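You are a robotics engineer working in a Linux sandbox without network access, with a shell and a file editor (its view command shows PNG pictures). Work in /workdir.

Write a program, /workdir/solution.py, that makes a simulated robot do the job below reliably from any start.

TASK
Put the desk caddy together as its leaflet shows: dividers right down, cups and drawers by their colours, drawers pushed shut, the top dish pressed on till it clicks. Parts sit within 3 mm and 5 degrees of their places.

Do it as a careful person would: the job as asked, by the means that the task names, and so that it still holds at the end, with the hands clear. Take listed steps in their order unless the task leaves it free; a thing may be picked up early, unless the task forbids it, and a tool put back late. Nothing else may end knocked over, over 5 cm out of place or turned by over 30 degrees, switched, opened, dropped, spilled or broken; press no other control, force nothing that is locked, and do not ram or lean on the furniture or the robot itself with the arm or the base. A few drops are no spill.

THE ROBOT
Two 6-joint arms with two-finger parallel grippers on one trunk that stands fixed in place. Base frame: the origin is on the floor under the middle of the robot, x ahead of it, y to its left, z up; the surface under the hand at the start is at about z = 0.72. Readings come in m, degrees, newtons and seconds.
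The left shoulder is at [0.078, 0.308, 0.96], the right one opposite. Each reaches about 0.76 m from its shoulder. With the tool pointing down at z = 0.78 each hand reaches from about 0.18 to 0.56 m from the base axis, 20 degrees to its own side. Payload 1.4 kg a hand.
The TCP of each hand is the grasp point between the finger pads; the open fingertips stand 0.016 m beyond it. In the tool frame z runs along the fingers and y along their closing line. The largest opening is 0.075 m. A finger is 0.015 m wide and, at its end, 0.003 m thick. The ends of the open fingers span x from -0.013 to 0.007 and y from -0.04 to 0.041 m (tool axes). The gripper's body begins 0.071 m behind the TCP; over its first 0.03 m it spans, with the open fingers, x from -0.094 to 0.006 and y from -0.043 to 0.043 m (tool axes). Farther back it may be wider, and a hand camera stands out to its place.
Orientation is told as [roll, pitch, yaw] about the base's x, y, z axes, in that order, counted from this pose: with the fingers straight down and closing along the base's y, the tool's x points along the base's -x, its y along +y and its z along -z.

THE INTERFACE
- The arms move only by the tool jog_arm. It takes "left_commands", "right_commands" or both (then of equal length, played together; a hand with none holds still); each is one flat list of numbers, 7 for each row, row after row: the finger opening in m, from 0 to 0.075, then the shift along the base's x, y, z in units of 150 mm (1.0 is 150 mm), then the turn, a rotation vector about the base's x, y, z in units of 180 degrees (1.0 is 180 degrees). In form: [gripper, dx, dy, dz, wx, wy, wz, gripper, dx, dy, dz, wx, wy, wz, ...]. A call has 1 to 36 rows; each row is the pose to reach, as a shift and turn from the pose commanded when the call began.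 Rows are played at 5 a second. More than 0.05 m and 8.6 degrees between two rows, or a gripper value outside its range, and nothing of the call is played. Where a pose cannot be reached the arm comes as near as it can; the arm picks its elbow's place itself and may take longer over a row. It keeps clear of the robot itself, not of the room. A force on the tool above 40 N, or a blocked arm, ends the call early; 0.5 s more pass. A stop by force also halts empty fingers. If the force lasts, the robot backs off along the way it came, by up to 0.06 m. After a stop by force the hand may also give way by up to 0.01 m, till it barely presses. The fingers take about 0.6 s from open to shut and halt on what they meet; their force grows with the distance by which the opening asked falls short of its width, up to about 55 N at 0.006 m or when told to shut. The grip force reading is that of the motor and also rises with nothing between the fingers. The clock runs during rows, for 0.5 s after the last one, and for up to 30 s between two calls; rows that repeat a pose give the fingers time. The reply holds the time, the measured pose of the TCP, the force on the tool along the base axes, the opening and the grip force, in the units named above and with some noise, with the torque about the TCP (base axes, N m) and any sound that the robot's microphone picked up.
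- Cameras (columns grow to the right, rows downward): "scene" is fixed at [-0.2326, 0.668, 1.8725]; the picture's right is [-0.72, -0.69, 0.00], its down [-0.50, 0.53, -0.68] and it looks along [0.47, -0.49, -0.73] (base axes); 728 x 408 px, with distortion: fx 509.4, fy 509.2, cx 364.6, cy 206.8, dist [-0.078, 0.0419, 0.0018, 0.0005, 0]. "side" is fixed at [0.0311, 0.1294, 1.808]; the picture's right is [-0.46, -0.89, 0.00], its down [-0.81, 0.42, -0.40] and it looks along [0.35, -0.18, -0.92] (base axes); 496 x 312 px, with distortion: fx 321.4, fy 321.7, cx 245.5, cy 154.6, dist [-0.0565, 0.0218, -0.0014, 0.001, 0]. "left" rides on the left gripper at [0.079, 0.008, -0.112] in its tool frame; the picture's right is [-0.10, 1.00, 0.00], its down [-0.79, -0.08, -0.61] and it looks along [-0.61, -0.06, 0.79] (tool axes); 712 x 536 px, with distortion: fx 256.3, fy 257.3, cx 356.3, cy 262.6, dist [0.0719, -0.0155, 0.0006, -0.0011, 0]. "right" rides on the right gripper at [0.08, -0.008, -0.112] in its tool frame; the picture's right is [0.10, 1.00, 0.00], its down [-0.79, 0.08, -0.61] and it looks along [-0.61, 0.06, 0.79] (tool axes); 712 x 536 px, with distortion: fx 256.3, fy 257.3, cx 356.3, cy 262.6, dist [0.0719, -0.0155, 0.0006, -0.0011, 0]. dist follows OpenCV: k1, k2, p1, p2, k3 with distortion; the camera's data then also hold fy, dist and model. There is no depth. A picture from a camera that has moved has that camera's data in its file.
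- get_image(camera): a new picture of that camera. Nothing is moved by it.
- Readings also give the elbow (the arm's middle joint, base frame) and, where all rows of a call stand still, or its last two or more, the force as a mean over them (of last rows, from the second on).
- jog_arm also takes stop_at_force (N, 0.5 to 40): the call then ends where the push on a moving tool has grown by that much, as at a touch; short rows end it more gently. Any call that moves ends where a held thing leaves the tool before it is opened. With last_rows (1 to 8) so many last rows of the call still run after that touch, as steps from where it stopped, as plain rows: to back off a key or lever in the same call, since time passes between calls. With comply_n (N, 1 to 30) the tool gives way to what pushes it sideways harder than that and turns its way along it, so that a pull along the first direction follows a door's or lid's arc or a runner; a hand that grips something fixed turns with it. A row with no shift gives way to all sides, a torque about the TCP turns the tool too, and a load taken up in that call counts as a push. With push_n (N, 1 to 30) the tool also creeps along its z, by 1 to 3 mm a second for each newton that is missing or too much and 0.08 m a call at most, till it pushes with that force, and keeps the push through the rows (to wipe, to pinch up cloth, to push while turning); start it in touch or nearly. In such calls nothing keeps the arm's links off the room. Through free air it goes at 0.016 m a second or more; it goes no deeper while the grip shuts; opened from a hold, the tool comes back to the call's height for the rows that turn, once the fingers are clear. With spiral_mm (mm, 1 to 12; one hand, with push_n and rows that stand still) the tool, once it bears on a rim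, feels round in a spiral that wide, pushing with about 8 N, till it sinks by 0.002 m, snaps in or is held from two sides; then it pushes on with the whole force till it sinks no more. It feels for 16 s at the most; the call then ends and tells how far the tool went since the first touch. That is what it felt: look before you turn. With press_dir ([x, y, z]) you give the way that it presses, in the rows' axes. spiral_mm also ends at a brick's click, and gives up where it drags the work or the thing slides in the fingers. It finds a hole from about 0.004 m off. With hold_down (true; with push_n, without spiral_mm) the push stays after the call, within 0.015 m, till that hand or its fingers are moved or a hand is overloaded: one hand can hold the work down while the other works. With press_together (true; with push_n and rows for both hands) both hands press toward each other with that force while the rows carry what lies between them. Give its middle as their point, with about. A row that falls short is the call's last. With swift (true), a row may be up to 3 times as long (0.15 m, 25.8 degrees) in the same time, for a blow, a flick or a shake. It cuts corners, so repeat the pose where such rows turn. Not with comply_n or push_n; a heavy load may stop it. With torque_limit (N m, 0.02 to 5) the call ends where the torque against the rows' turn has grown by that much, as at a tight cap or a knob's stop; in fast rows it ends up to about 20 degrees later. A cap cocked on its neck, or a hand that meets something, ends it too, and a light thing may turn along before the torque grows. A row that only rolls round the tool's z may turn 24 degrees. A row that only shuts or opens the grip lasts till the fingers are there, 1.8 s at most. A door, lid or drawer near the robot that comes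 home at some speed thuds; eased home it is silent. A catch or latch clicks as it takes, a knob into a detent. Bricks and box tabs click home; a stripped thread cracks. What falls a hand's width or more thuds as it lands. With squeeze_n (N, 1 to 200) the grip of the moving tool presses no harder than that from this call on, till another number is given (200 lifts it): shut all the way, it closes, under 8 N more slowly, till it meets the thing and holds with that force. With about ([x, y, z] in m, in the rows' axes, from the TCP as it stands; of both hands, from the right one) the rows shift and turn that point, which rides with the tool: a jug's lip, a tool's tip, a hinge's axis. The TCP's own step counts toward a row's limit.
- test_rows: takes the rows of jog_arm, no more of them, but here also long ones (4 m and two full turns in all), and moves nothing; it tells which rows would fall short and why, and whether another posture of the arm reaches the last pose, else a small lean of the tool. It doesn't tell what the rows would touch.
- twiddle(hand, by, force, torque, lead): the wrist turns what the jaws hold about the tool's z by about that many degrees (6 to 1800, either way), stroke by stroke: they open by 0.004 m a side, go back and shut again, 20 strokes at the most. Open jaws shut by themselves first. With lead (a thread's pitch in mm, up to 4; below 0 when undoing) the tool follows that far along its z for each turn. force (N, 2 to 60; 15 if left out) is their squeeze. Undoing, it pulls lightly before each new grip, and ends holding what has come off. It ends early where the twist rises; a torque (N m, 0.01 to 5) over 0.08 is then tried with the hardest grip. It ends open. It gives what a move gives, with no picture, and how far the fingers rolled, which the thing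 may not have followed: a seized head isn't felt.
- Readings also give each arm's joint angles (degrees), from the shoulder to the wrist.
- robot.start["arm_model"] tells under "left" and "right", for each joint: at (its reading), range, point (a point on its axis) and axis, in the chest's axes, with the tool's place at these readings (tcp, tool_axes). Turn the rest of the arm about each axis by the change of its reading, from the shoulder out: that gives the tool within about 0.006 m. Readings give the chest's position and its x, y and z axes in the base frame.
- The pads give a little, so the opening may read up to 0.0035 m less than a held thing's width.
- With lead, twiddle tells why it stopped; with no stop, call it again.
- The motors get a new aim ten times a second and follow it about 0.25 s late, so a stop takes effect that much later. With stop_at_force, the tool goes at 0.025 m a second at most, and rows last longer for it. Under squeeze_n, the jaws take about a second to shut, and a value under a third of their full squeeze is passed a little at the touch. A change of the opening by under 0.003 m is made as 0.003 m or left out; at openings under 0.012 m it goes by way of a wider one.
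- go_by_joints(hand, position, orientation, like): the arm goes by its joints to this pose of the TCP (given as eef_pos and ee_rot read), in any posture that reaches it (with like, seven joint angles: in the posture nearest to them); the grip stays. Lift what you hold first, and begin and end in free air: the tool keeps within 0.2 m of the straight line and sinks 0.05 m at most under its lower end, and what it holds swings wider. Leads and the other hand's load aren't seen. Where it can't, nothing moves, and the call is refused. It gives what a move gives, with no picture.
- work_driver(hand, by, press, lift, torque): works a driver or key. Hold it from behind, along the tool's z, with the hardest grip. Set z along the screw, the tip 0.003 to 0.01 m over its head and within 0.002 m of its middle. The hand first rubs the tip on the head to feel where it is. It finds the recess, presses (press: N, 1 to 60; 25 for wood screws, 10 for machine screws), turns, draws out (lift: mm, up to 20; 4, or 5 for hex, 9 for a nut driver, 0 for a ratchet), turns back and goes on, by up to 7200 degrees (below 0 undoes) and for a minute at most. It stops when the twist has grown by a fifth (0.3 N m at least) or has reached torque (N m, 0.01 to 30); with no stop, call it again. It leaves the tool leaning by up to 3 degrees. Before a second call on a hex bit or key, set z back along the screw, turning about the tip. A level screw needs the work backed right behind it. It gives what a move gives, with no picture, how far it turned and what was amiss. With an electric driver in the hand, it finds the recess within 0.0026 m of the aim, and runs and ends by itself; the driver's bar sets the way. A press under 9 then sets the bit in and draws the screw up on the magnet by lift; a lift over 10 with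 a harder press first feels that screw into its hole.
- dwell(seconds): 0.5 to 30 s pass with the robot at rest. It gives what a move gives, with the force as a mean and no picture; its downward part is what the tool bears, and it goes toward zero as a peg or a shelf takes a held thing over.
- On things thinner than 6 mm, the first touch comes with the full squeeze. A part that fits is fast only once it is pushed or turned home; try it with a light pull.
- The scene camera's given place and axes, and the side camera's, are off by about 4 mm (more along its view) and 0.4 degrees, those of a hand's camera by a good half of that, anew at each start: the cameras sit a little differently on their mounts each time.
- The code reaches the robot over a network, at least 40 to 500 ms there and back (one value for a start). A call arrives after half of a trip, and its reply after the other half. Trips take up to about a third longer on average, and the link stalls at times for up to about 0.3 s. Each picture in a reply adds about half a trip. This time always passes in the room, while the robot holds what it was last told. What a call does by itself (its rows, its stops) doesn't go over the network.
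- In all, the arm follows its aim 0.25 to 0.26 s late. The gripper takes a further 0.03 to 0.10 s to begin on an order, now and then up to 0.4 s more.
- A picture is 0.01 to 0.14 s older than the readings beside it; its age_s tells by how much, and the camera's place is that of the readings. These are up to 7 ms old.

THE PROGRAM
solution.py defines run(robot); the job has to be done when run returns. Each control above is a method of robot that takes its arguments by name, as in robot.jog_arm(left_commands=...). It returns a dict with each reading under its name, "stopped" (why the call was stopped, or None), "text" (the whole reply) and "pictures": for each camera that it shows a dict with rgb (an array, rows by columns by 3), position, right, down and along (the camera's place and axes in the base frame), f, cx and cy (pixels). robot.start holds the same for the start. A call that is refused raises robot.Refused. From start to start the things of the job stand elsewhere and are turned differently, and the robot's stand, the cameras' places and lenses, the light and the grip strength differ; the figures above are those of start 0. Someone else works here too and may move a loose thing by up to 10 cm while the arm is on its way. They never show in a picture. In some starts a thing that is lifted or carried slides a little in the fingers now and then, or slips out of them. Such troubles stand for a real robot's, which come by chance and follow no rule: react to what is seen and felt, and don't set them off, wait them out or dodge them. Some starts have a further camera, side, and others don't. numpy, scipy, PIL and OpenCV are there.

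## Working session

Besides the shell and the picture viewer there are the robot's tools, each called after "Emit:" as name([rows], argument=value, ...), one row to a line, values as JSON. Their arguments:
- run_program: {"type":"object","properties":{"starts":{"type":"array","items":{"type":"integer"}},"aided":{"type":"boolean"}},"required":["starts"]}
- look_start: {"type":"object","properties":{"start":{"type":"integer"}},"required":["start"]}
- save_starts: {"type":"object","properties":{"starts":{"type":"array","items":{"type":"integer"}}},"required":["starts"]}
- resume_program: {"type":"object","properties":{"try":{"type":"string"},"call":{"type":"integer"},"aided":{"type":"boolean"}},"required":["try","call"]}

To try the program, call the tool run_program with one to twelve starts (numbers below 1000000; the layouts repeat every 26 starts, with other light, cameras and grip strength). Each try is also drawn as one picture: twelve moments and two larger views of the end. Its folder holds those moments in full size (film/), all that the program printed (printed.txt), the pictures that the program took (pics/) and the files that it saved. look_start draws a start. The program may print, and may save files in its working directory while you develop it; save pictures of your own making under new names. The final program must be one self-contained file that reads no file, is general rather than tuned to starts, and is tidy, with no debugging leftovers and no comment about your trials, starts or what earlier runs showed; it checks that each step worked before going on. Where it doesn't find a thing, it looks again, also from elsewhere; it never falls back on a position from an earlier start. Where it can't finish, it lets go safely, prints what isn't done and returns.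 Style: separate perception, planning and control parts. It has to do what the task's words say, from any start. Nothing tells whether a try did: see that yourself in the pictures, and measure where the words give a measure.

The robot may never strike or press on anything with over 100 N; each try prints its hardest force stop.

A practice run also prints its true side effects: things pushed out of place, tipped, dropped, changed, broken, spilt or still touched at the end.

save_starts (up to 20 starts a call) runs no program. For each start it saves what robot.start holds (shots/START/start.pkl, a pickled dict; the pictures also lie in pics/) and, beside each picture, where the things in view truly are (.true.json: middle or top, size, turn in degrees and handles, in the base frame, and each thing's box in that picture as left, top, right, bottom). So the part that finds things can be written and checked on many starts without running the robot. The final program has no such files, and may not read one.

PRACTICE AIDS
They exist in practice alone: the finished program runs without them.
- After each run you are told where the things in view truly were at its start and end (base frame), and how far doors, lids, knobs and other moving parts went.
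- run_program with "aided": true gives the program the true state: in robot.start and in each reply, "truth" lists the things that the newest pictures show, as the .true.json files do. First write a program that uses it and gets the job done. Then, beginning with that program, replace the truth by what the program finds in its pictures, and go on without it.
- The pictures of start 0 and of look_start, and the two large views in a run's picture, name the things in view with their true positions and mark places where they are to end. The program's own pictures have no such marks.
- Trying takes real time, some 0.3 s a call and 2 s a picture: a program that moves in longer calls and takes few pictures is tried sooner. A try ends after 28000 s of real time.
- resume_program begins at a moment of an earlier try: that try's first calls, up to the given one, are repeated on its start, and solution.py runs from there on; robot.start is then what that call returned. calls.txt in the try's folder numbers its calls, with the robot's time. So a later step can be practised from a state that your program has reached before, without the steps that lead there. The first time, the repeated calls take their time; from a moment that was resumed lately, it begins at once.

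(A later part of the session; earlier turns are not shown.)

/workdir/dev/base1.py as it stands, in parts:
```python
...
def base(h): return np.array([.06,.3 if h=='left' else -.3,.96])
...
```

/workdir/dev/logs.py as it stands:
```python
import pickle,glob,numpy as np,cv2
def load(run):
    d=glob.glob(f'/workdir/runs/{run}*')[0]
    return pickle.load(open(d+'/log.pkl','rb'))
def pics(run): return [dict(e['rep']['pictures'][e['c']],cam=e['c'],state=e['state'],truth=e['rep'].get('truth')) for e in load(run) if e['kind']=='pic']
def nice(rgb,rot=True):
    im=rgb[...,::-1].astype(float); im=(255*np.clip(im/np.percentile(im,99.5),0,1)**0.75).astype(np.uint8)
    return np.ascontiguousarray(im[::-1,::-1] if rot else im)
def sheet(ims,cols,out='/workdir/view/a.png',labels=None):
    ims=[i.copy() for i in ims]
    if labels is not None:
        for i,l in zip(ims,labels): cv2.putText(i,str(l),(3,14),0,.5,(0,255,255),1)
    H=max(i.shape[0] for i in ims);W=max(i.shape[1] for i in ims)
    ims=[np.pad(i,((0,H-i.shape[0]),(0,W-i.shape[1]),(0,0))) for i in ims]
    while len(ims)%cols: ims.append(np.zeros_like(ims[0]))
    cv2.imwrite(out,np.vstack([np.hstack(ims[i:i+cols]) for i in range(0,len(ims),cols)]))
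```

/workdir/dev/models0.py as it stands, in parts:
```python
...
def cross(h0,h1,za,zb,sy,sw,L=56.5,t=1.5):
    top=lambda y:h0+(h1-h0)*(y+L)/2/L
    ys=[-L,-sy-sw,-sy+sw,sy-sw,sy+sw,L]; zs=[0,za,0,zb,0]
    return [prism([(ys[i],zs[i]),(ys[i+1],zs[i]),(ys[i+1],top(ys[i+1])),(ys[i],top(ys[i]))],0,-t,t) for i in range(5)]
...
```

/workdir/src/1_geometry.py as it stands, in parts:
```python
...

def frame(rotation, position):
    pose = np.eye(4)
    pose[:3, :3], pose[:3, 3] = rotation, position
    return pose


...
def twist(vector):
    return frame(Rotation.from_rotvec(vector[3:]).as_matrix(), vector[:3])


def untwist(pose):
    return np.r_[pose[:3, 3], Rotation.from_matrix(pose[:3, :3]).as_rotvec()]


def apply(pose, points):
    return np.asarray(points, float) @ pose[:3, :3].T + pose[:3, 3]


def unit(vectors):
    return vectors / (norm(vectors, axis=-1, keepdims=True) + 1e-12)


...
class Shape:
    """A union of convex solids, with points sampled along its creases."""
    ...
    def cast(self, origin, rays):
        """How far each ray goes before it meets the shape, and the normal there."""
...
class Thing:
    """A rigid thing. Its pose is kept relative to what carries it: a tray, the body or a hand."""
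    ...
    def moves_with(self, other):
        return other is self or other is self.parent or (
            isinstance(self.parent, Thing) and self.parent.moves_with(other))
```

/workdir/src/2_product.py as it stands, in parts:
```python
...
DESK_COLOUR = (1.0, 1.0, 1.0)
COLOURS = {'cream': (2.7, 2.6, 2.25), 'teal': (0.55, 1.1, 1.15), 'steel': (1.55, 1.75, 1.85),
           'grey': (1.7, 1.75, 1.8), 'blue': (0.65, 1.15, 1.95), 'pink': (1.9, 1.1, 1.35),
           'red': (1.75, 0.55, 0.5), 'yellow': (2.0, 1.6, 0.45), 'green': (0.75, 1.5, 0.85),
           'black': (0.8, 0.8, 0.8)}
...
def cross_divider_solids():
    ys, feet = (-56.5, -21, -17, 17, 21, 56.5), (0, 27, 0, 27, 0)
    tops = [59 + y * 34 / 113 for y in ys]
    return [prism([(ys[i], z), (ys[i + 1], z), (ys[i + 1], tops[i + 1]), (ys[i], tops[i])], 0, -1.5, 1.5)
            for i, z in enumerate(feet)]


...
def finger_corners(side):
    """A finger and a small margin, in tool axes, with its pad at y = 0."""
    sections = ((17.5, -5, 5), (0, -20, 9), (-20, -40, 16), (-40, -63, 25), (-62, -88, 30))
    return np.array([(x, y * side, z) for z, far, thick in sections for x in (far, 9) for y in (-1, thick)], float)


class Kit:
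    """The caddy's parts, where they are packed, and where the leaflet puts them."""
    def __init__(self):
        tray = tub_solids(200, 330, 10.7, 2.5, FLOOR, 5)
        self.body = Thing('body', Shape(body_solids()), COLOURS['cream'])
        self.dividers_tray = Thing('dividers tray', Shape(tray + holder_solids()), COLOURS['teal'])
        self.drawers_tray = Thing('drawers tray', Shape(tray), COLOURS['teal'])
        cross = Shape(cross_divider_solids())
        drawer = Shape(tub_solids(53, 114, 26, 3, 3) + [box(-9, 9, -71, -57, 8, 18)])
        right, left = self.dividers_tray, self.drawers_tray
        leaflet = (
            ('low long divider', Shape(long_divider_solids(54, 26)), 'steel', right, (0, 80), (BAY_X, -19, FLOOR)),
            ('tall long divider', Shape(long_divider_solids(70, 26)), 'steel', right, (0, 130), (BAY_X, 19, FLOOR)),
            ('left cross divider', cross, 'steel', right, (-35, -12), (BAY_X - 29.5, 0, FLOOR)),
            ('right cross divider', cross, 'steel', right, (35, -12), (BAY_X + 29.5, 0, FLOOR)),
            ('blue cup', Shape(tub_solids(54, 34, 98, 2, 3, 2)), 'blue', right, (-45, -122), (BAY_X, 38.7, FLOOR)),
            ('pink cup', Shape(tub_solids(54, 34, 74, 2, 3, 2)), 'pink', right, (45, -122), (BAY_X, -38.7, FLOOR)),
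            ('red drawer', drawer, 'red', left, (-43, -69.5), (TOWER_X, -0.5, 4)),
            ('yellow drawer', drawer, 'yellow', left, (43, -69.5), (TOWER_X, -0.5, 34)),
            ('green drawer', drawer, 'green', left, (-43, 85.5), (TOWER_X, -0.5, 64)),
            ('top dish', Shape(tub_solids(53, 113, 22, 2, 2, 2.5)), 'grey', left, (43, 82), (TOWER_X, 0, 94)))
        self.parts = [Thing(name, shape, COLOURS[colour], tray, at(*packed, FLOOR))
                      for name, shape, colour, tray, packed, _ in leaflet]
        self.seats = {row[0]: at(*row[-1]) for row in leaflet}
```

```bash
cd /workdir/src
sed -i 's/long_divider_solids(70, 26)/long_divider_solids(70, 34)/; s/(0, 27, 0, 27, 0)/(0, 27, 0, 36, 0)/' 2_product.py
cat > 3_perception.py <<'EOF'

# ======================================================================== perception
# Things are found by their colour and then measured by fitting their model's edges to the pictures.

RANDOM = np.random.default_rng(0)


def doubt(shift, turn):
    """Standard deviations (mm, degrees) for a thing that may have moved in every way."""
    return np.r_[np.broadcast_to(shift, 3), np.radians(np.broadcast_to(turn, 3))] + 1e-5


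def flat_doubt(shift, turn):
    """Standard deviations for a thing that stands on something level."""
    return doubt((shift, shift, 0), (0, 0, turn))


def camera_pose(picture):
    axes = np.array([picture['right'], picture['down'], picture['along']], float).T
    return frame(Rotation.from_matrix(axes).as_matrix(), np.array(picture['position']) * 1000)


class View:
    """A picture, the camera that took it, and the things that may stand in it."""

    def __init__(self, picture, owner, things):
        self.owner, self.things = owner, things
        self.image = cv2.GaussianBlur(picture['rgb'].astype(np.float32), (0, 0), 0.7)
        self.size = np.array(self.image.shape[1::-1])
        self.focal = np.array([picture['f'], picture.get('fy', picture['f'])])
        self.centre = np.array([picture['cx'], picture['cy']])
        self.distortion = picture.get('dist', np.zeros(5))

    def project(self, points):
        local = apply(inv(self.owner.camera), points)
        x, y = np.moveaxis(local[..., :2] / np.maximum(local[..., 2:], 1.0), -1, 0).clip(-2, 2)
        k1, k2, p1, p2, k3 = self.distortion
        r2 = np.minimum(x * x + y * y, 4)
        gain = 1 + r2 * (k1 + r2 * (k2 + r2 * k3))
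        bent = np.stack([x * gain + 2 * p1 * x * y + p2 * (r2 + 2 * x * x),
                         y * gain + 2 * p2 * x * y + p1 * (r2 + 2 * y * y)], -1)
        return np.where(local[..., 2:] > 15, self.centre + self.focal * bent, -1e4)

    def inside(self, pixels, margin=0):
        return ((pixels >= margin) & (pixels <= self.size - 1 - margin)).all(-1)

    def trace(self, rays, things=None):
        """For each ray from the camera: the depth, the thing met (-1 the desk, -2 unknown) and the normal's height."""
        origin = self.owner.camera[:3, 3]
        depth = (DESK - 0.5 - origin[2]) / np.minimum(rays[:, 2], -1e-6)
        ahead = origin[0] + depth * rays[:, 0]
        met, upward = np.where((ahead > 250) & (ahead < 740), -1, -2), np.ones(len(rays))
        for k, thing in enumerate(self.things if things is None else things):
            pose = thing.pose
            reach, normal = thing.shape.cast(apply(inv(pose), origin), rays @ pose[:3, :3])
            nearer = reach < depth
            depth[nearer], met[nearer], upward[nearer] = reach[nearer], k, normal[nearer] @ pose[2, :3]
        return depth, met, upward


class Outline:
    """The edges of one thing that a view should show, and the contrast expected across each."""

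    def __init__(self, view, thing, gap=3.0):
        self.view, self.thing = view, thing
        shape, pose, origin = thing.shape, thing.pose, view.owner.camera[:3, 3]
        points, ways = apply(pose, shape.points), shape.ways @ pose[:3, :3].T
        pixels = view.project(points)
        along = view.project(points + ways) - pixels
        stride = 2 ** np.ceil(np.log2(np.maximum(gap / (shape.SPACING * norm(along, axis=1) + 0.05), 1)))
        keep = np.flatnonzero(view.inside(pixels, 5) & (shape.ranks % stride == 0))
        depth = norm(points[keep] - origin, axis=1)
        keep = keep[view.trace(unit(points[keep] - origin))[0] > depth - 0.4]
        points, ways, pixels = points[keep], ways[keep], pixels[keep]
        across = unit(along[keep])[:, ::-1] * [-1, 1]
        slopes = np.stack([((view.project(points + 0.1 * e) - pixels) * across).sum(1) * 10 for e in np.eye(3)], 1)
        aside = unit(np.cross(ways, points - origin))
        aside *= 0.6 / ((slopes * aside).sum(1, keepdims=True) + 1e-9)
        contrast, worth = self._expect(view.trace(unit(points - aside - origin)),
                                       view.trace(unit(points + aside - origin)))
        keep = worth > 0
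        self.points, self.pixels, self.across = points[keep], pixels[keep], across[keep]
        self.slopes, self.contrast, self.worth = slopes[keep], contrast[keep], worth[keep]

    def __len__(self):
        return len(self.points)

    def _expect(self, before, after):
        """The step in log colour across each edge (zero where its sign is unknown) and how much the edge counts."""
        things = self.view.things
        colours = np.log([t.colour for t in things] + [DESK_COLOUR] * 2)
        hands = np.array([t.name == 'hand' for t in things] + [False] * 2)
        (depth_a, met_a, up_a), (depth_b, met_b, up_b) = before, after
        own = things.index(self.thing)
        jump = np.abs(depth_b - depth_a) > 5
        front = np.where(jump, np.sign(depth_a - depth_b), 0)
        front_up = np.where(front > 0, up_b, up_a)
        contrast = colours[met_b] - colours[met_a] + (0.25 * (up_b - up_a) + 0.15 * front * front_up)[:, None]
        strong = norm(contrast, axis=1)
        unsure = (met_a == -2) | (met_b == -2) | (strong < 0.2)
        worth = np.where(unsure, 0.4, np.clip(0.5 + 0.5 * strong, 0, 1))
        worth[((met_a != own) & (met_b != own)) | hands[met_a] | hands[met_b]] = 0
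        worth[(met_a == met_b) & ~jump & (np.abs(up_a - up_b) < 0.3)] *= 0.3
        return np.where(unsure[:, None], 0, contrast), worth

    def jacobian(self, nodes):
        """How far each edge moves across itself, in pixels, as each node is nudged in its own axes."""
        blocks = []
        for node in nodes:
            sign = int(self.thing.moves_with(node)) - int(node is self.view.owner)
            pose = node.pose
            levers = np.cross(self.points - pose[:3, 3], self.slopes)
            blocks += [sign * self.slopes @ pose[:3, :3], sign * levers @ pose[:3, :3]]
        return np.hstack(blocks)

    def find_steps(self, centres, reach, most):
        """The places (pixels across each edge) and strengths of the fitting colour steps in the picture."""
        places = centres[:, None] + np.arange(-reach - 1, reach + 1.01, 0.5)
        pixels = self.pixels[:, None] + places[..., None] * self.across[:, None]
        along = (self.across[:, ::-1] * [1.5, -1.5])[:, None]
        profile = sum(cv2.remap(self.view.image, (pixels + k * along).astype(np.float32), None, cv2.INTER_CUBIC,
                                borderMode=cv2.BORDER_REPLICATE) for k in (-1, 0, 1)) / 3
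        slope = profile[:, 2:] - profile[:, :-2]
        steep = norm(slope, axis=2)
        before, here, after = steep[:, :-2], steep[:, 1:-1], steep[:, 2:]
        places = places[:, 2:-2] + 0.25 * (before - after) / np.minimum(before - 2 * here + after, -1e-6)
        relative = slope[:, 1:-1] / (np.maximum(profile[:, 2:-2], 0) + 12)
        height = norm(relative, axis=2)
        expected = norm(self.contrast, axis=1, keepdims=True)
        agree = np.where(expected > 0, (unit(relative) * unit(self.contrast)[:, None]).sum(2).clip(0), 1)
        strength = agree * height ** 2 / (height ** 2 + (0.025 + 0.04 * expected) ** 2)
        strength *= (here >= before) & (here > after) & self.view.inside(pixels[:, 2:-2], 2)
        best = np.argsort(-strength, axis=1)[:, :most]
        return np.take_along_axis(places, best, 1), np.take_along_axis(strength, best, 1)


def attract(places, strengths, offsets, width):
    """For edges lying at these offsets: how sure each is to be on a step, and how far off that step is."""
    gaps = places - offsets[..., None]
    likeness = strengths * np.exp(-0.5 * (gaps / width) ** 2)
    total = likeness.sum(-1)
    return total / (total + 0.25), (likeness * gaps).sum(-1) / (total + 1e-9), likeness.max(-1)


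def best_offsets(outline, centres, basis, places, strengths):
    """Searches the shifts centres + basis @ z, z about normal, for the one that puts most edges on steps."""
    some = np.arange(len(outline))[::max(1, len(outline) // 130)]
    centres_all, basis_all = centres, basis
    centres, basis, places, strengths = centres[some], basis[some], places[some], strengths[some]
    worth = outline.worth[some] / outline.worth[some].sum()

    def merit(z, width):
        return attract(places, strengths, centres + z @ basis.T, width)[2] @ worth - 0.004 * (z * z).sum(1)

    spread = np.sqrt((basis ** 2).sum(1).mean())
    width = np.clip(0.3 * spread, 1.2, 6)
    z = RANDOM.normal(size=(int(np.clip(200 * spread, 100, 2000)), basis.shape[1])) * 1.3
    z[0] = 0
    z = z[np.r_[0, np.argsort(-merit(z, width))[:30]]]
    for width in np.geomspace(width, 0.9, 12):
        sure, gaps, _ = attract(places, strengths, centres + z @ basis.T, width)
        weighted = (sure * worth * 40 / width ** 2)[..., None] * basis
        pull = (weighted * gaps[..., None]).sum(1) - z
        z += np.linalg.solve(weighted.transpose(0, 2, 1) @ basis + np.eye(basis.shape[1]), pull[..., None])[..., 0]
    return centres_all + basis_all @ z[merit(z, 1.0).argmax()]


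@dataclass
class Fit:
    support: dict
    information: np.ndarray

    def saw(self, thing, least=0.4):
        return self.support.get(thing, 0) >= least


def fit_edges(views, things, doubts, rounds=4):
    """Corrects the poses of the doubtful things and hands so that the things' edges lie on the pictures' edges.

    The things are matched in their order, each within the doubt that those before it have left."""
    nodes = list(doubts)
    sigma = np.concatenate([doubts[n] for n in nodes])
    moved = np.zeros(len(sigma))
    for round_number in range(rounds):
        searching = round_number < rounds - 2
        normal, pull = np.diag(1 / sigma ** 2), -moved / sigma ** 2
        found = {}
        for thing, view in itertools.product(things, views):
            outline = Outline(view, thing, 5.0 if searching else 3.0)
            if outline.worth.sum() < 6:
                continue
            jacobian, offsets = outline.jacobian(nodes), np.zeros(len(outline))
            if searching:
                covariance = inv(normal)
                u, s, _ = np.linalg.svd(jacobian @ np.linalg.cholesky(covariance), full_matrices=False)
                basis = (u * s)[:, :6]
                if round_number:
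                    basis *= min(1.0, 3.0 / np.sqrt((basis ** 2).sum(1).mean() + 1e-9))
                else:
                    offsets = jacobian @ covariance @ pull
                reach = int(np.clip(3 * np.percentile(norm(basis, axis=1), 80) + 3, 4, 45))
                places, strengths = outline.find_steps(offsets, reach, 3 + reach // 6)
                offsets = best_offsets(outline, offsets, basis, places, strengths)
            else:
                places, strengths = outline.find_steps(offsets, 3, 3)
            sure, gaps, likeness = attract(places, strengths, offsets, 1.0)
            support = likeness @ outline.worth / outline.worth.sum()
            found.setdefault(thing, []).append((support, outline.worth.sum()))
            if support > 0.3:
                weights = sure * outline.worth
                weights = weights / (0.25 + weights.sum() / 120)
                normal += jacobian.T @ (weights[:, None] * jacobian)
                pull += jacobian.T @ (weights * (offsets + gaps))
        step = np.linalg.solve(normal, pull)
        moved += step
        for node, nudge in zip(nodes, step.reshape(-1, 6)):
            node.local = node.local @ twist(nudge)
    return Fit({thing: np.average([s for s, _ in seen], weights=[w for _, w in seen])
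                for thing, seen in found.items()}, normal)

EOF
cat > /workdir/dev/off.py <<'EOF'
"""offline helpers"""
import sys,glob,pickle,time; sys.path.insert(0,'/workdir/dev')
import logs
for f in sorted(glob.glob('/workdir/src/[1-9]_*.py')): exec(compile(open(f).read(),f,'exec'))
np.set_printoptions(precision=2,suppress=True,linewidth=200)
TN={'caddy body':'body','caddy dividers tray':'dividers tray','caddy drawers tray':'drawers tray','blue pen cup':'blue cup','pink clip cup':'pink cup','red caddy drawer':'red drawer','yellow caddy drawer':'yellow drawer','green caddy drawer':'green drawer','caddy top dish':'top dish'}
def tpose(t):
    M=at(t['centre'][0]*1e3,t['centre'][1]*1e3,t['foot_top_z'][0]*1e3,yaw=t['yaw'])
    return M@at(0,7) if 'caddy drawer' in t['name'] and 'tray' not in t['name'] else M
def truths(log):
    out={}
    for e in log:
        for t in e['rep'].get('truth') or []:
            if 'yaw' in t and 'foot_top_z' in t: out[TN.get(t['name'],t['name'])]=tpose(t)
    return out
def draw(view,rgb,things,s=2,crop=None):
    im=rgb[...,::-1].astype(float); im=(255*np.clip(im/np.percentile(im,99.5),0,1)**0.75).astype(np.uint8)
    im=cv2.resize(im,None,fx=s,fy=s,interpolation=cv2.INTER_CUBIC)
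    for t in things:
        o=Outline(view,t,4)
        if not len(o): continue
        pl,st=o.find_steps(np.zeros(len(o)),3,3); _,_,lk=attract(pl,st,np.zeros(len(o)),1.)
        for u,l,w in zip(np.round((o.pixels+.5)*s-.5).astype(int),lk,o.worth): im[u[1]:u[1]+1+(s>1),u[0]:u[0]+1+(s>1)]=(0,255,0) if l>.4 else (0,0,255) if w>.45 else (255,0,255)
    return np.ascontiguousarray(im[::-1,::-1])
EOF
cat > /workdir/dev/t7.py <<'EOF'
exec(open('/workdir/dev/off.py').read())
class Own:
    def __init__(s,p):
        st=p['state']; h=p['cam']; s.base=at(*np.array(st[h+'_eef_pos'])*1e3,*st[h+'_ee_rot'])@FINGERS_DOWN; s.mount=inv(s.base)@camera_pose(p); s.local=np.eye(4)
        s.hands=[Thing('hand',Shape([finger_corners(k)],False),COLOURS['black'],s,at(y=k*37.5)) for k in(-1,1)]+[Thing('hand',Shape([box(-97,10,-68,68,-110,-58)],False),COLOURS['black'],s)]
    pose=property(lambda s:s.base@s.local); camera=property(lambda s:s.pose@s.mount)
t0=time.time(); kit=Kit(); print('kit',time.time()-t0)
ims=[];cols={}
for run in sys.argv[1:]:
    log=logs.load(run); P=logs.pics(run); tr=truths(log)
    big=[kit.body,kit.dividers_tray,kit.drawers_tray]
    for t in big: t.local=tr[t.name]
    for i,p in enumerate(P):
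        o=Own(p); v=View(p,o,big+kit.parts+o.hands); t0=time.time()
        main=[kit.body] if i%8>=4 else [kit.dividers_tray]+kit.parts[:6] if i<8 else [kit.drawers_tray]+kit.parts[6:]
        f=fit_edges([v],main,{o:doubt(10,2.5)},5)
        print(run,i,untwist(o.local)[:3],np.degrees(untwist(o.local)[3:]),{k.name[:6]:round(float(s),2) for k,s in f.support.items()},round(time.time()-t0,2))
        ims.append(draw(v,p['rgb'],big+kit.parts,1)[180:])
logs.sheet(ims[:16:2],2)
EOF
cd /workdir/dev; OMP_NUM_THREADS=1 python3 t7.py 010_start0
```

```text
kit 0.5794847011566162
010_start0 0 [-2.5   0.83  2.94] [-1.72  1.31  2.16] {'divide': 0.56, 'low lo': 0.7, 'tall l': 0.66, 'left c': 0.8, 'right ': 0.84, 'blue c': 0.8, 'pink c': 0.74} 0.55
010_start0 1 [-2.06  0.07  4.29] [-1.38  1.72  2.  ] {'divide': 0.51, 'low lo': 0.74, 'tall l': 0.62, 'left c': 0.83, 'right ': 0.79} 0.38
010_start0 2 [-1.37  1.74  3.47] [-1.59 -0.45  2.54] {'divide': 0.53, 'low lo': 0.73, 'tall l': 0.69, 'left c': 0.62, 'right ': 0.93, 'blue c': 0.58} 0.47
010_start0 3 [-1.1   2.96  3.46] [-0.52  2.1   1.43] {'divide': 0.52, 'low lo': 0.79, 'tall l': 0.85, 'left c': 0.88, 'right ': 0.69, 'pink c': 0.64} 0.5
010_start0 4 [-1.46 -0.12  2.86] [-1.01  1.67  1.61] {'body': 0.79} 0.16
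010_start0 5 [ 1.7  -0.46  2.89] [-2.    0.64  2.03] {'body': 0.83} 0.2
010_start0 6 [-2.24 -3.26  6.33] [-0.32  2.32  1.21] {'body': 0.76} 0.21
010_start0 7 [1.96 0.72 3.29] [-1.29  1.59  1.26] {'body': 0.77} 0.18
010_start0 8 [-4.04  0.31 -0.72] [-0.78  0.13 -1.55] {'drawer': 0.67, 'red dr': 0.51, 'yellow': 0.6, 'green ': 0.75, 'top di': 0.6} 0.34
010_start0 9 [-3.84  0.08  0.23] [-0.56  0.4  -1.3 ] {'drawer': 0.59, 'green ': 0.71, 'top di': 0.68} 0.35
010_start0 10 [-2.14  2.47 -1.16] [-0.39  1.09 -1.5 ] {'drawer': 0.56, 'red dr': 0.39, 'yellow': 0.63, 'green ': 0.58, 'top di': 0.61} 0.51
010_start0 11 [-2.07 -3.04  0.06] [-0.15 -0.23 -1.06] {'drawer': 0.58, 'red dr': 0.59, 'green ': 0.67, 'top di': 0.75} 0.34
010_start0 12 [-3.1   2.1  -0.86] [-0.77  0.35 -2.13] {'body': 0.76} 0.16
010_start0 13 [-0.22  2.21 -0.59] [-0.59  0.73 -2.21] {'body': 0.73} 0.17
010_start0 14 [-2.54  1.27  0.35] [-0.8   0.27 -2.  ] {'body': 0.7} 0.2
010_start0 15 [-1.89 -0.28 -1.12] [-0.72  0.38 -1.94] {'body': 0.62} 0.19
```

View /workdir/view/a.png

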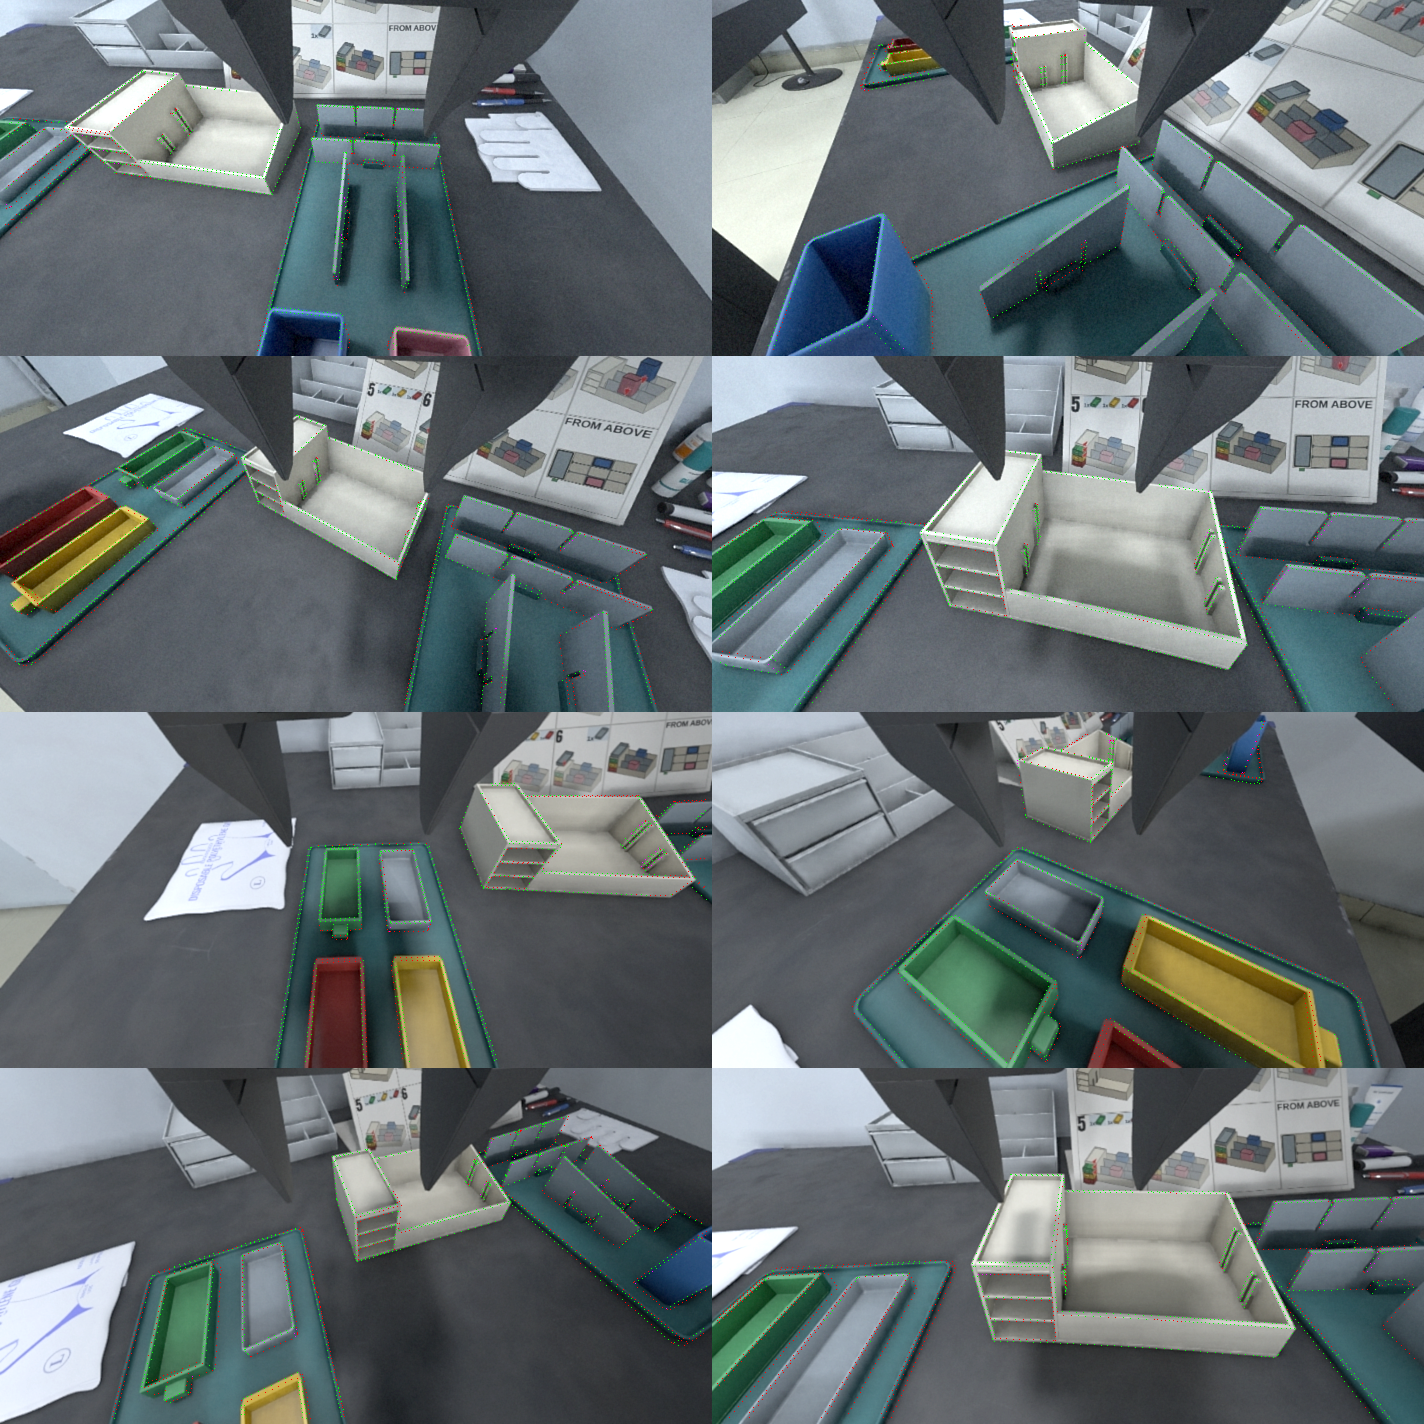

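```bash
cd /workdir/dev; cat >> off.py <<'EOF'
class Own:
    def __init__(s,p):
        st=p['state']; h=p['cam']; s.base=at(*np.array(st[h+'_eef_pos'])*1e3,*st[h+'_ee_rot'])@FINGERS_DOWN; s.mount=inv(s.base)@camera_pose(p); s.local=np.eye(4)
        s.hands=[Thing('hand',Shape([finger_corners(k)],False),COLOURS['black'],s,at(y=k*37.5)) for k in(-1,1)]+[Thing('hand',Shape([box(-97,10,-68,68,-110,-58)],False),COLOURS['black'],s)]
    pose=property(lambda s:s.base@s.local); camera=property(lambda s:s.pose@s.mount)
EOF
cat > t8.py <<'EOF'
exec(open('/workdir/dev/off.py').read())
kit=Kit(); cols={}; sup={}; wb=[]
for run in sorted(glob.glob('/workdir/runs/010_*')):
    run=run.split('/')[-1]; log=pickle.load(open(f'/workdir/runs/{run}/log.pkl','rb')); tr=truths(log)
    P=[dict(e['rep']['pictures'][e['c']],cam=e['c'],state=e['state']) for e in log if e['kind']=='pic']
    big=[kit.body,kit.dividers_tray,kit.drawers_tray]
    for t in big: t.local=tr[t.name]
    for i,p in enumerate(P):
        o=Own(p); v=View(p,o,big+kit.parts+o.hands)
        main=[kit.body] if i%8>=4 else [kit.dividers_tray]+kit.parts[:6] if i<8 else [kit.drawers_tray]+kit.parts[6:]
        f=fit_edges([v],main,{o:doubt(10,2.5)},5)
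        for k,s in f.support.items(): sup.setdefault(k.name,[]).append(s)
        if min(f.support.values())<.35: print(run,i,untwist(o.local)[:3],np.degrees(untwist(o.local)[3:]),{k.name[:6]:round(float(s),2) for k,s in f.support.items()})
        g=np.mgrid[-1.1:1.1:110j,-.95:.1:60j].reshape(2,-1).T; rays=unit(np.c_[g,np.ones(len(g))])@o.camera[:3,:3].T
        d,m,u=v.trace(rays); uv=v.project(o.camera[:3,3]+rays*100); ok=v.inside(uv); c=v.image[uv[ok,1].astype(int),uv[ok,0].astype(int)]; m=m[ok]
        X=(o.camera[:3,3]+rays*d[:,None])[ok]
        desk=np.median(c[(m==-1)&(abs(X[:,1])<400)],0)
        if i%8==0: wb.append((run,i,desk))
        for k,t in enumerate(v.things):
            if (m==k).sum()>40 and (t in main or t.name=='hand'): L=np.log((c[m==k]+2)/(desk+2)); cols.setdefault(t.name,[]).append(np.r_[np.median(L,0),np.std(L.mean(1)),np.std(L-L.mean(1,keepdims=True),0).max()])
for k,c in cols.items():
    c=np.array(c); print(k,np.exp(np.median(c[:,:3],0)),'view sd: bright',c[:,:3].mean(1).std().round(2),'chroma',(c[:,:3]-c[:,:3].mean(1,keepdims=True)).std(0),'within',np.median(c[:,3:],0),'support',np.percentile(sup.get(k,[0]),[0,10,50]))
print([w[2].round().tolist() for w in wb])
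EOF
OMP_NUM_THREADS=1 python3 t8.py
```

```text
010_start1 1 [-4.29  1.37 -3.16] [ 0.69 -1.2  -0.74] {'divide': 0.47, 'low lo': 0.15, 'tall l': 0.25, 'left c': 0.86, 'right ': 0.78}
010_start1 2 [-0.26 -1.27 -4.32] [ 1.81  0.2  -1.37] {'divide': 0.49, 'low lo': 0.14, 'tall l': 0.23, 'left c': 0.65, 'right ': 0.85, 'blue c': 0.33}
010_start1 10 [ 1.28 -0.26 -1.12] [ 0.27 -1.   -2.25] {'drawer': 0.54, 'red dr': 0.33, 'yellow': 0.57, 'green ': 0.55, 'top di': 0.58}
010_start11 2 [-3.98  2.04  3.85] [1.42 1.9  3.57] {'divide': 0.49, 'low lo': 0.26, 'tall l': 0.25, 'left c': 0.13, 'right ': 0.12, 'blue c': 0.36}
010_start22 2 [-4.73 -2.94 -1.09] [1.36 0.66 2.47] {'divide': 0.51, 'low lo': 0.12, 'tall l': 0.24, 'left c': 0.58, 'right ': 0.74, 'blue c': 0.16}
010_start22 10 [ 2.   -1.3  -0.01] [0.57 1.61 1.88] {'drawer': 0.54, 'red dr': 0.33, 'yellow': 0.55, 'green ': 0.59, 'top di': 0.7}
010_start23 3 [-3.32  6.58 -3.13] [-1.81  1.09  1.52] {'divide': 0.49, 'low lo': 0.12, 'tall l': 0.31, 'left c': 0.71, 'right ': 0.61, 'blue c': 0.46, 'pink c': 0.34}
010_start6 2 [-4.67  0.18  1.13] [ 2.25 -1.67 -2.7 ] {'divide': 0.44, 'low lo': 0.24, 'tall l': 0.21, 'left c': 0.67, 'blue c': 0.36}
010_start6 3 [-2.75 -0.64 -1.39] [-2.88 -3.53 -0.38] {'divide': 0.4, 'low lo': 0.21, 'tall l': 0.13, 'left c': 0.59, 'right ': 0.49, 'blue c': 0.36, 'pink c': 0.36}
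010_start7 2 [ 2.54 -3.31  7.26] [-1.94 -0.23 -0.35] {'divide': 0.42, 'low lo': 0.33, 'tall l': 0.53, 'left c': 0.16, 'right ': 0.18, 'blue c': 0.38, 'pink c': 0.52}
010_start7 3 [-4.57  6.29  5.21] [ 1.09  1.04 -1.43] {'divide': 0.45, 'low lo': 0.1, 'tall l': 0.2, 'left c': 0.81, 'right ': 0.66, 'pink c': 0.28}
010_start9 2 [-0.36 -6.48  8.49] [-0.11  0.43  3.3 ] {'divide': 0.51, 'low lo': 0.59, 'tall l': 0.15, 'left c': 0.49, 'right ': 0.09, 'blue c': 0.16}
dividers tray [0.59 0.92 0.94] view sd: bright 0.17 chroma [0.04 0.02 0.02] within [0.37 0.09] support [0.4  0.45 0.52]
low long divider [1.47 1.6  1.66] view sd: bright 0.15 chroma [0.01 0.   0.01] within [0.27 0.03] support [0.1  0.14 0.72]
tall long divider [1.53 1.66 1.73] view sd: bright 0.16 chroma [0.01 0.   0.01] within [0.44 0.05] support [0.13 0.21 0.61]
right cross divider [1.04 1.23 1.3 ] view sd: bright 0.22 chroma [0.02 0.01 0.01] within [0.31 0.05] support [0.09 0.49 0.78]
blue cup [0.4  0.66 1.04] view sd: bright 0.44 chroma [0.16 0.04 0.17] within [0.79 0.21] support [0.16 0.29 0.6 ]
pink cup [1.25 0.79 0.87] view sd: bright 0.22 chroma [0.07 0.05 0.03] within [0.54 0.14] support [0.28 0.35 0.64]
hand [0.92 0.92 0.9 ] view sd: bright 0.17 chroma [0.02 0.01 0.03] within [0.49 0.04] support [0. 0. 0.]
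left cross divider [1.2  1.42 1.49] view sd: bright 0.43 chroma [0.04 0.01 0.02] within [0.41 0.07] support [0.13 0.58 0.8 ]
body [2.8  2.69 2.36] view sd: bright 0.14 chroma [0.01 0.   0.01] within [0.31 0.02] support [0.54 0.65 0.76]
drawers tray [0.71 1.09 1.08] view sd: bright 0.11 chroma [0.03 0.02 0.02] within [0.31 0.13] support [0.46 0.53 0.57]
red drawer [1.55 0.57 0.51] view sd: bright 0.33 chroma [0.12 0.05 0.07] within [0.41 0.2 ] support [0.33 0.38 0.54]
yellow drawer [2.34 1.84 0.6 ] view sd: bright 0.16 chroma [0.08 0.06 0.14] within [0.35 0.26] support [0.35 0.45 0.6 ]
green drawer [0.81 1.52 0.96] view sd: bright 0.19 chroma [0.04 0.03 0.01] within [0.31 0.08] support [0.55 0.59 0.66]
top dish [1.68 1.82 1.88] view sd: bright 0.13 chroma [0.01 0.   0.01] within [0.27 0.05] support [0.48 0.53 0.62]
[[43.0, 47.0, 51.0], [32.0, 33.0, 35.0], [47.0, 46.0, 42.0], [40.0, 40.0, 37.0], [45.0, 46.0, 47.0], [37.0, 36.0, 35.0], [41.0, 42.0, 43.0], [36.0, 37.0, 38.0], [41.0, 40.0, 38.0], [36.0, 34.0, 31.0], [32.0, 33.0, 33.0], [30.0, 33.0, 33.0], [43.0, 37.0, 35.0], [31.0, 32.0, 32.0], [46.0, 48.0, 49.0], [44.0, 45.0, 44.0]]
```

```bash
cd /workdir/dev; cat > t9.py <<'EOF'
exec(open('/workdir/dev/off.py').read())
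kit=Kit(); ims=[]
log=logs.load('005'); P=logs.pics('005'); tr=truths(log); big=[kit.body,kit.dividers_tray,kit.drawers_tray]
for t in big: t.local=tr[t.name]
for i,main,(x,y) in((11,kit.parts[:6],(190,320)),(14,kit.parts[:6],(40,320)),(26,kit.parts[6:],(130,290)),(29,kit.parts[6:],(330,300))):
    p=P[i]; o=Own(p); v=View(p,o,big+kit.parts+o.hands)
    main=[m for m in main if m.name!='yellow drawer']
    f=fit_edges([v],main,{o:doubt(10,2.5),**{m:flat_doubt(1,1) for m in main}},5); print({k.name[:6]:round(float(s),2) for k,s in f.support.items()})
    ims.append(draw(v,p['rgb'],big+kit.parts,3)[y*3:y*3+640,x*3:x*3+960])
logs.sheet(ims,2)
EOF
OMP_NUM_THREADS=1 python3 t9.py
```

```text
{'low lo': 0.68, 'tall l': 0.67, 'left c': 0.77, 'right ': 0.75, 'blue c': 0.65, 'pink c': 0.54}
{'low lo': 0.71, 'tall l': 0.63, 'left c': 0.45, 'right ': 0.81, 'blue c': 0.53}
{'green ': 0.61, 'top di': 0.6}
{'red dr': 0.64, 'green ': 0.67, 'top di': 0.56}
```

View /workdir/view/a.png

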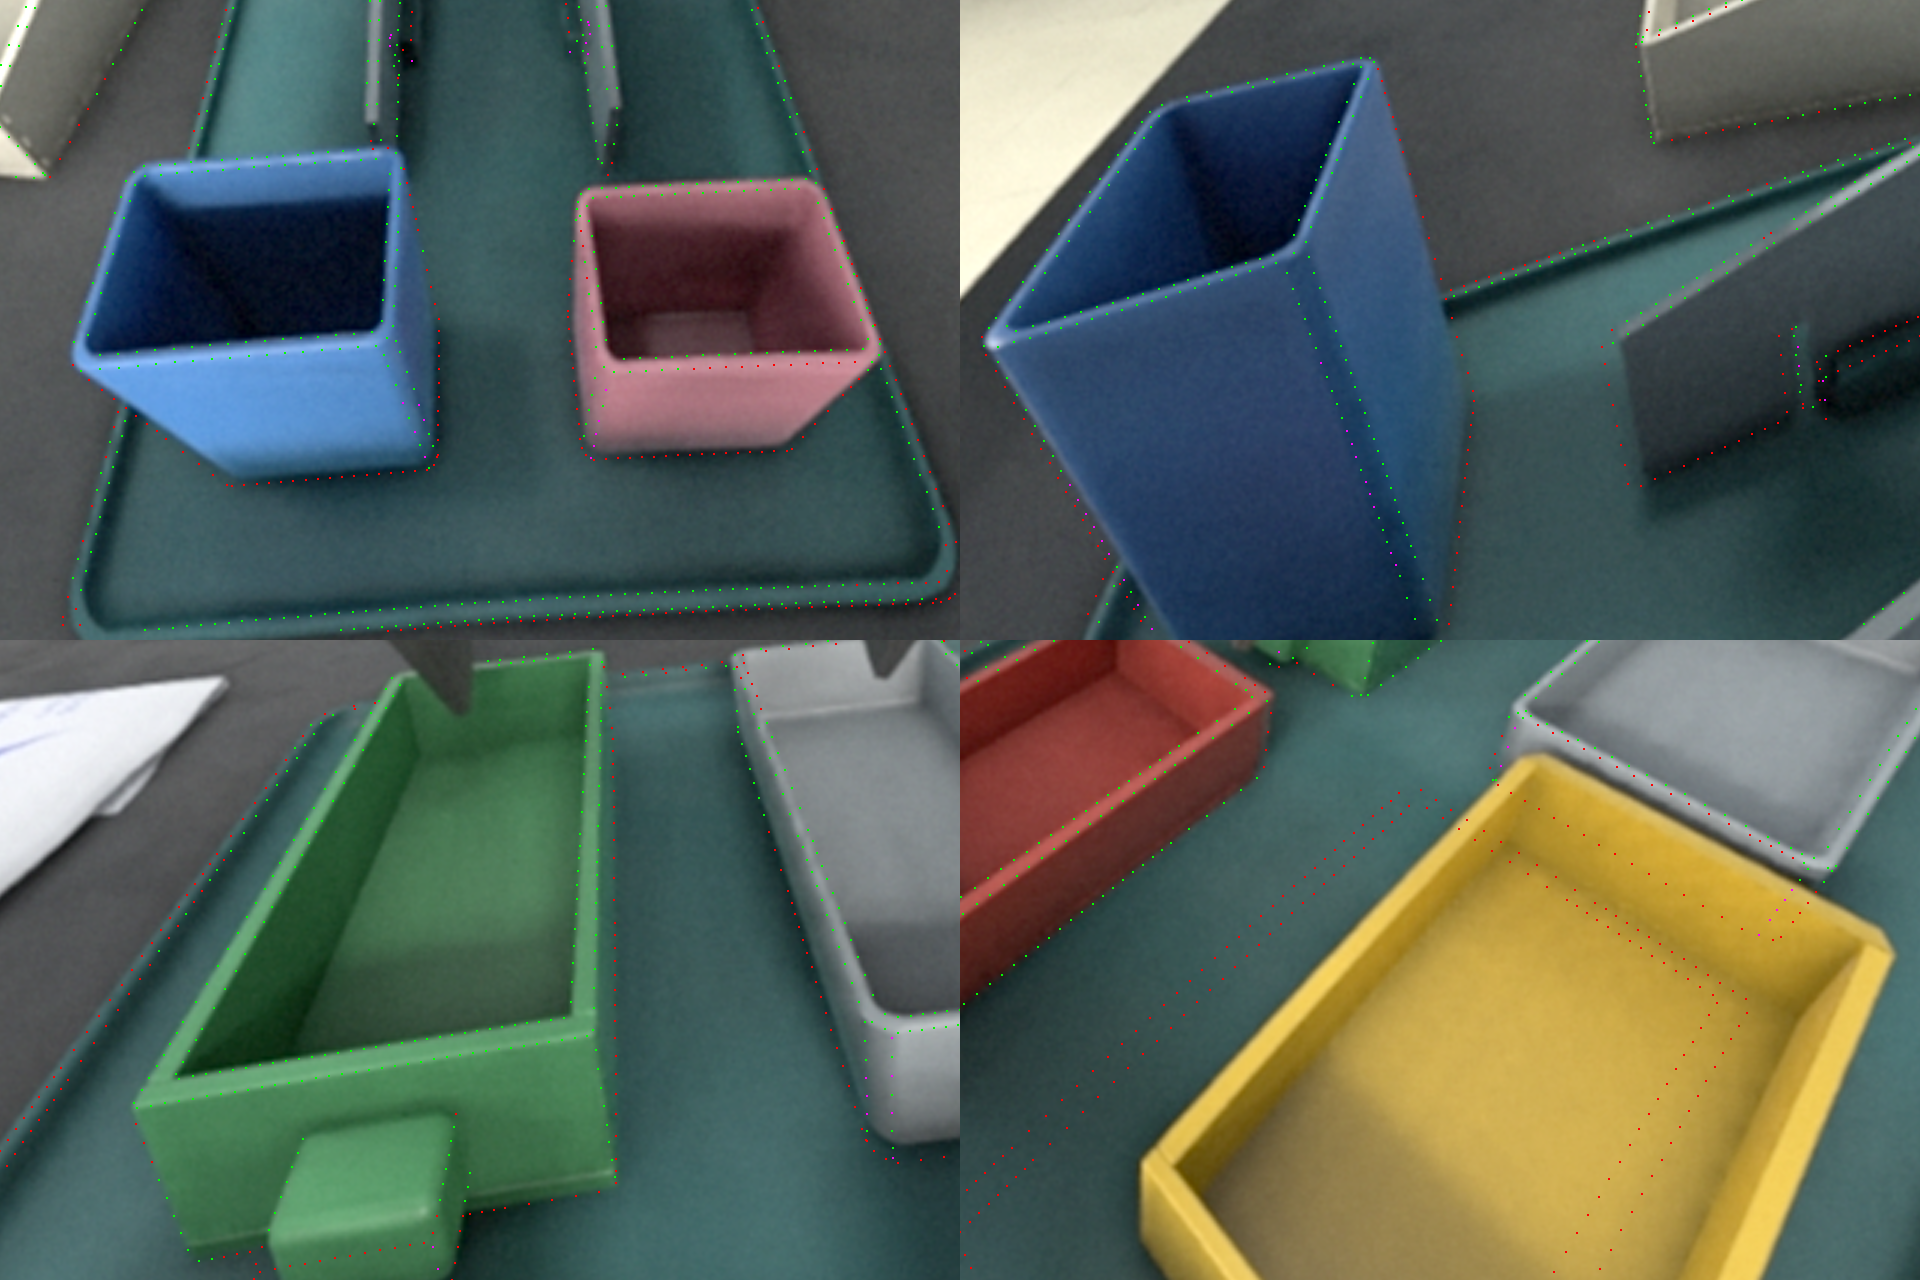

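```bash
cd /workdir/dev; cat > t10.py <<'EOF'
exec(open('/workdir/dev/off.py').read())
kit=Kit(); ims=[]
log=logs.load('005'); P=logs.pics('005'); tr=truths(log); big=[kit.body,kit.dividers_tray,kit.drawers_tray]
for t in big: t.local=tr[t.name]
kit.parts[7].local=at(54.3,-48.7+7,4,yaw=1.3)
for i,main,k,pt in((12,kit.parts[:6],4,(0,0,20)),(13,kit.parts[:6],5,(0,0,20)),(28,kit.parts[6:],6,(0,50,13)),(29,kit.parts[6:],7,(0,50,13)),(27,kit.parts[6:],9,(0,50,8)),(26,kit.parts[6:],9,(0,-50,8))):
    p=P[i]; o=Own(p); v=View(p,o,big+kit.parts+o.hands)
    f=fit_edges([v],main,{o:doubt(10,2.5),**{m:flat_doubt(1,1) for m in main}},5)
    c=v.size-1-v.project(apply(kit.parts[k].pose,[pt]))[0]; x,y=np.clip(c-[60,50],0,v.size-[120,100]).astype(int)
    ims.append(draw(v,p['rgb'],kit.parts,5)[y*5:y*5+500,x*5:x*5+600])
logs.sheet(ims,3)
EOF
OMP_NUM_THREADS=1 python3 t10.py
```

```text
(no output)
```

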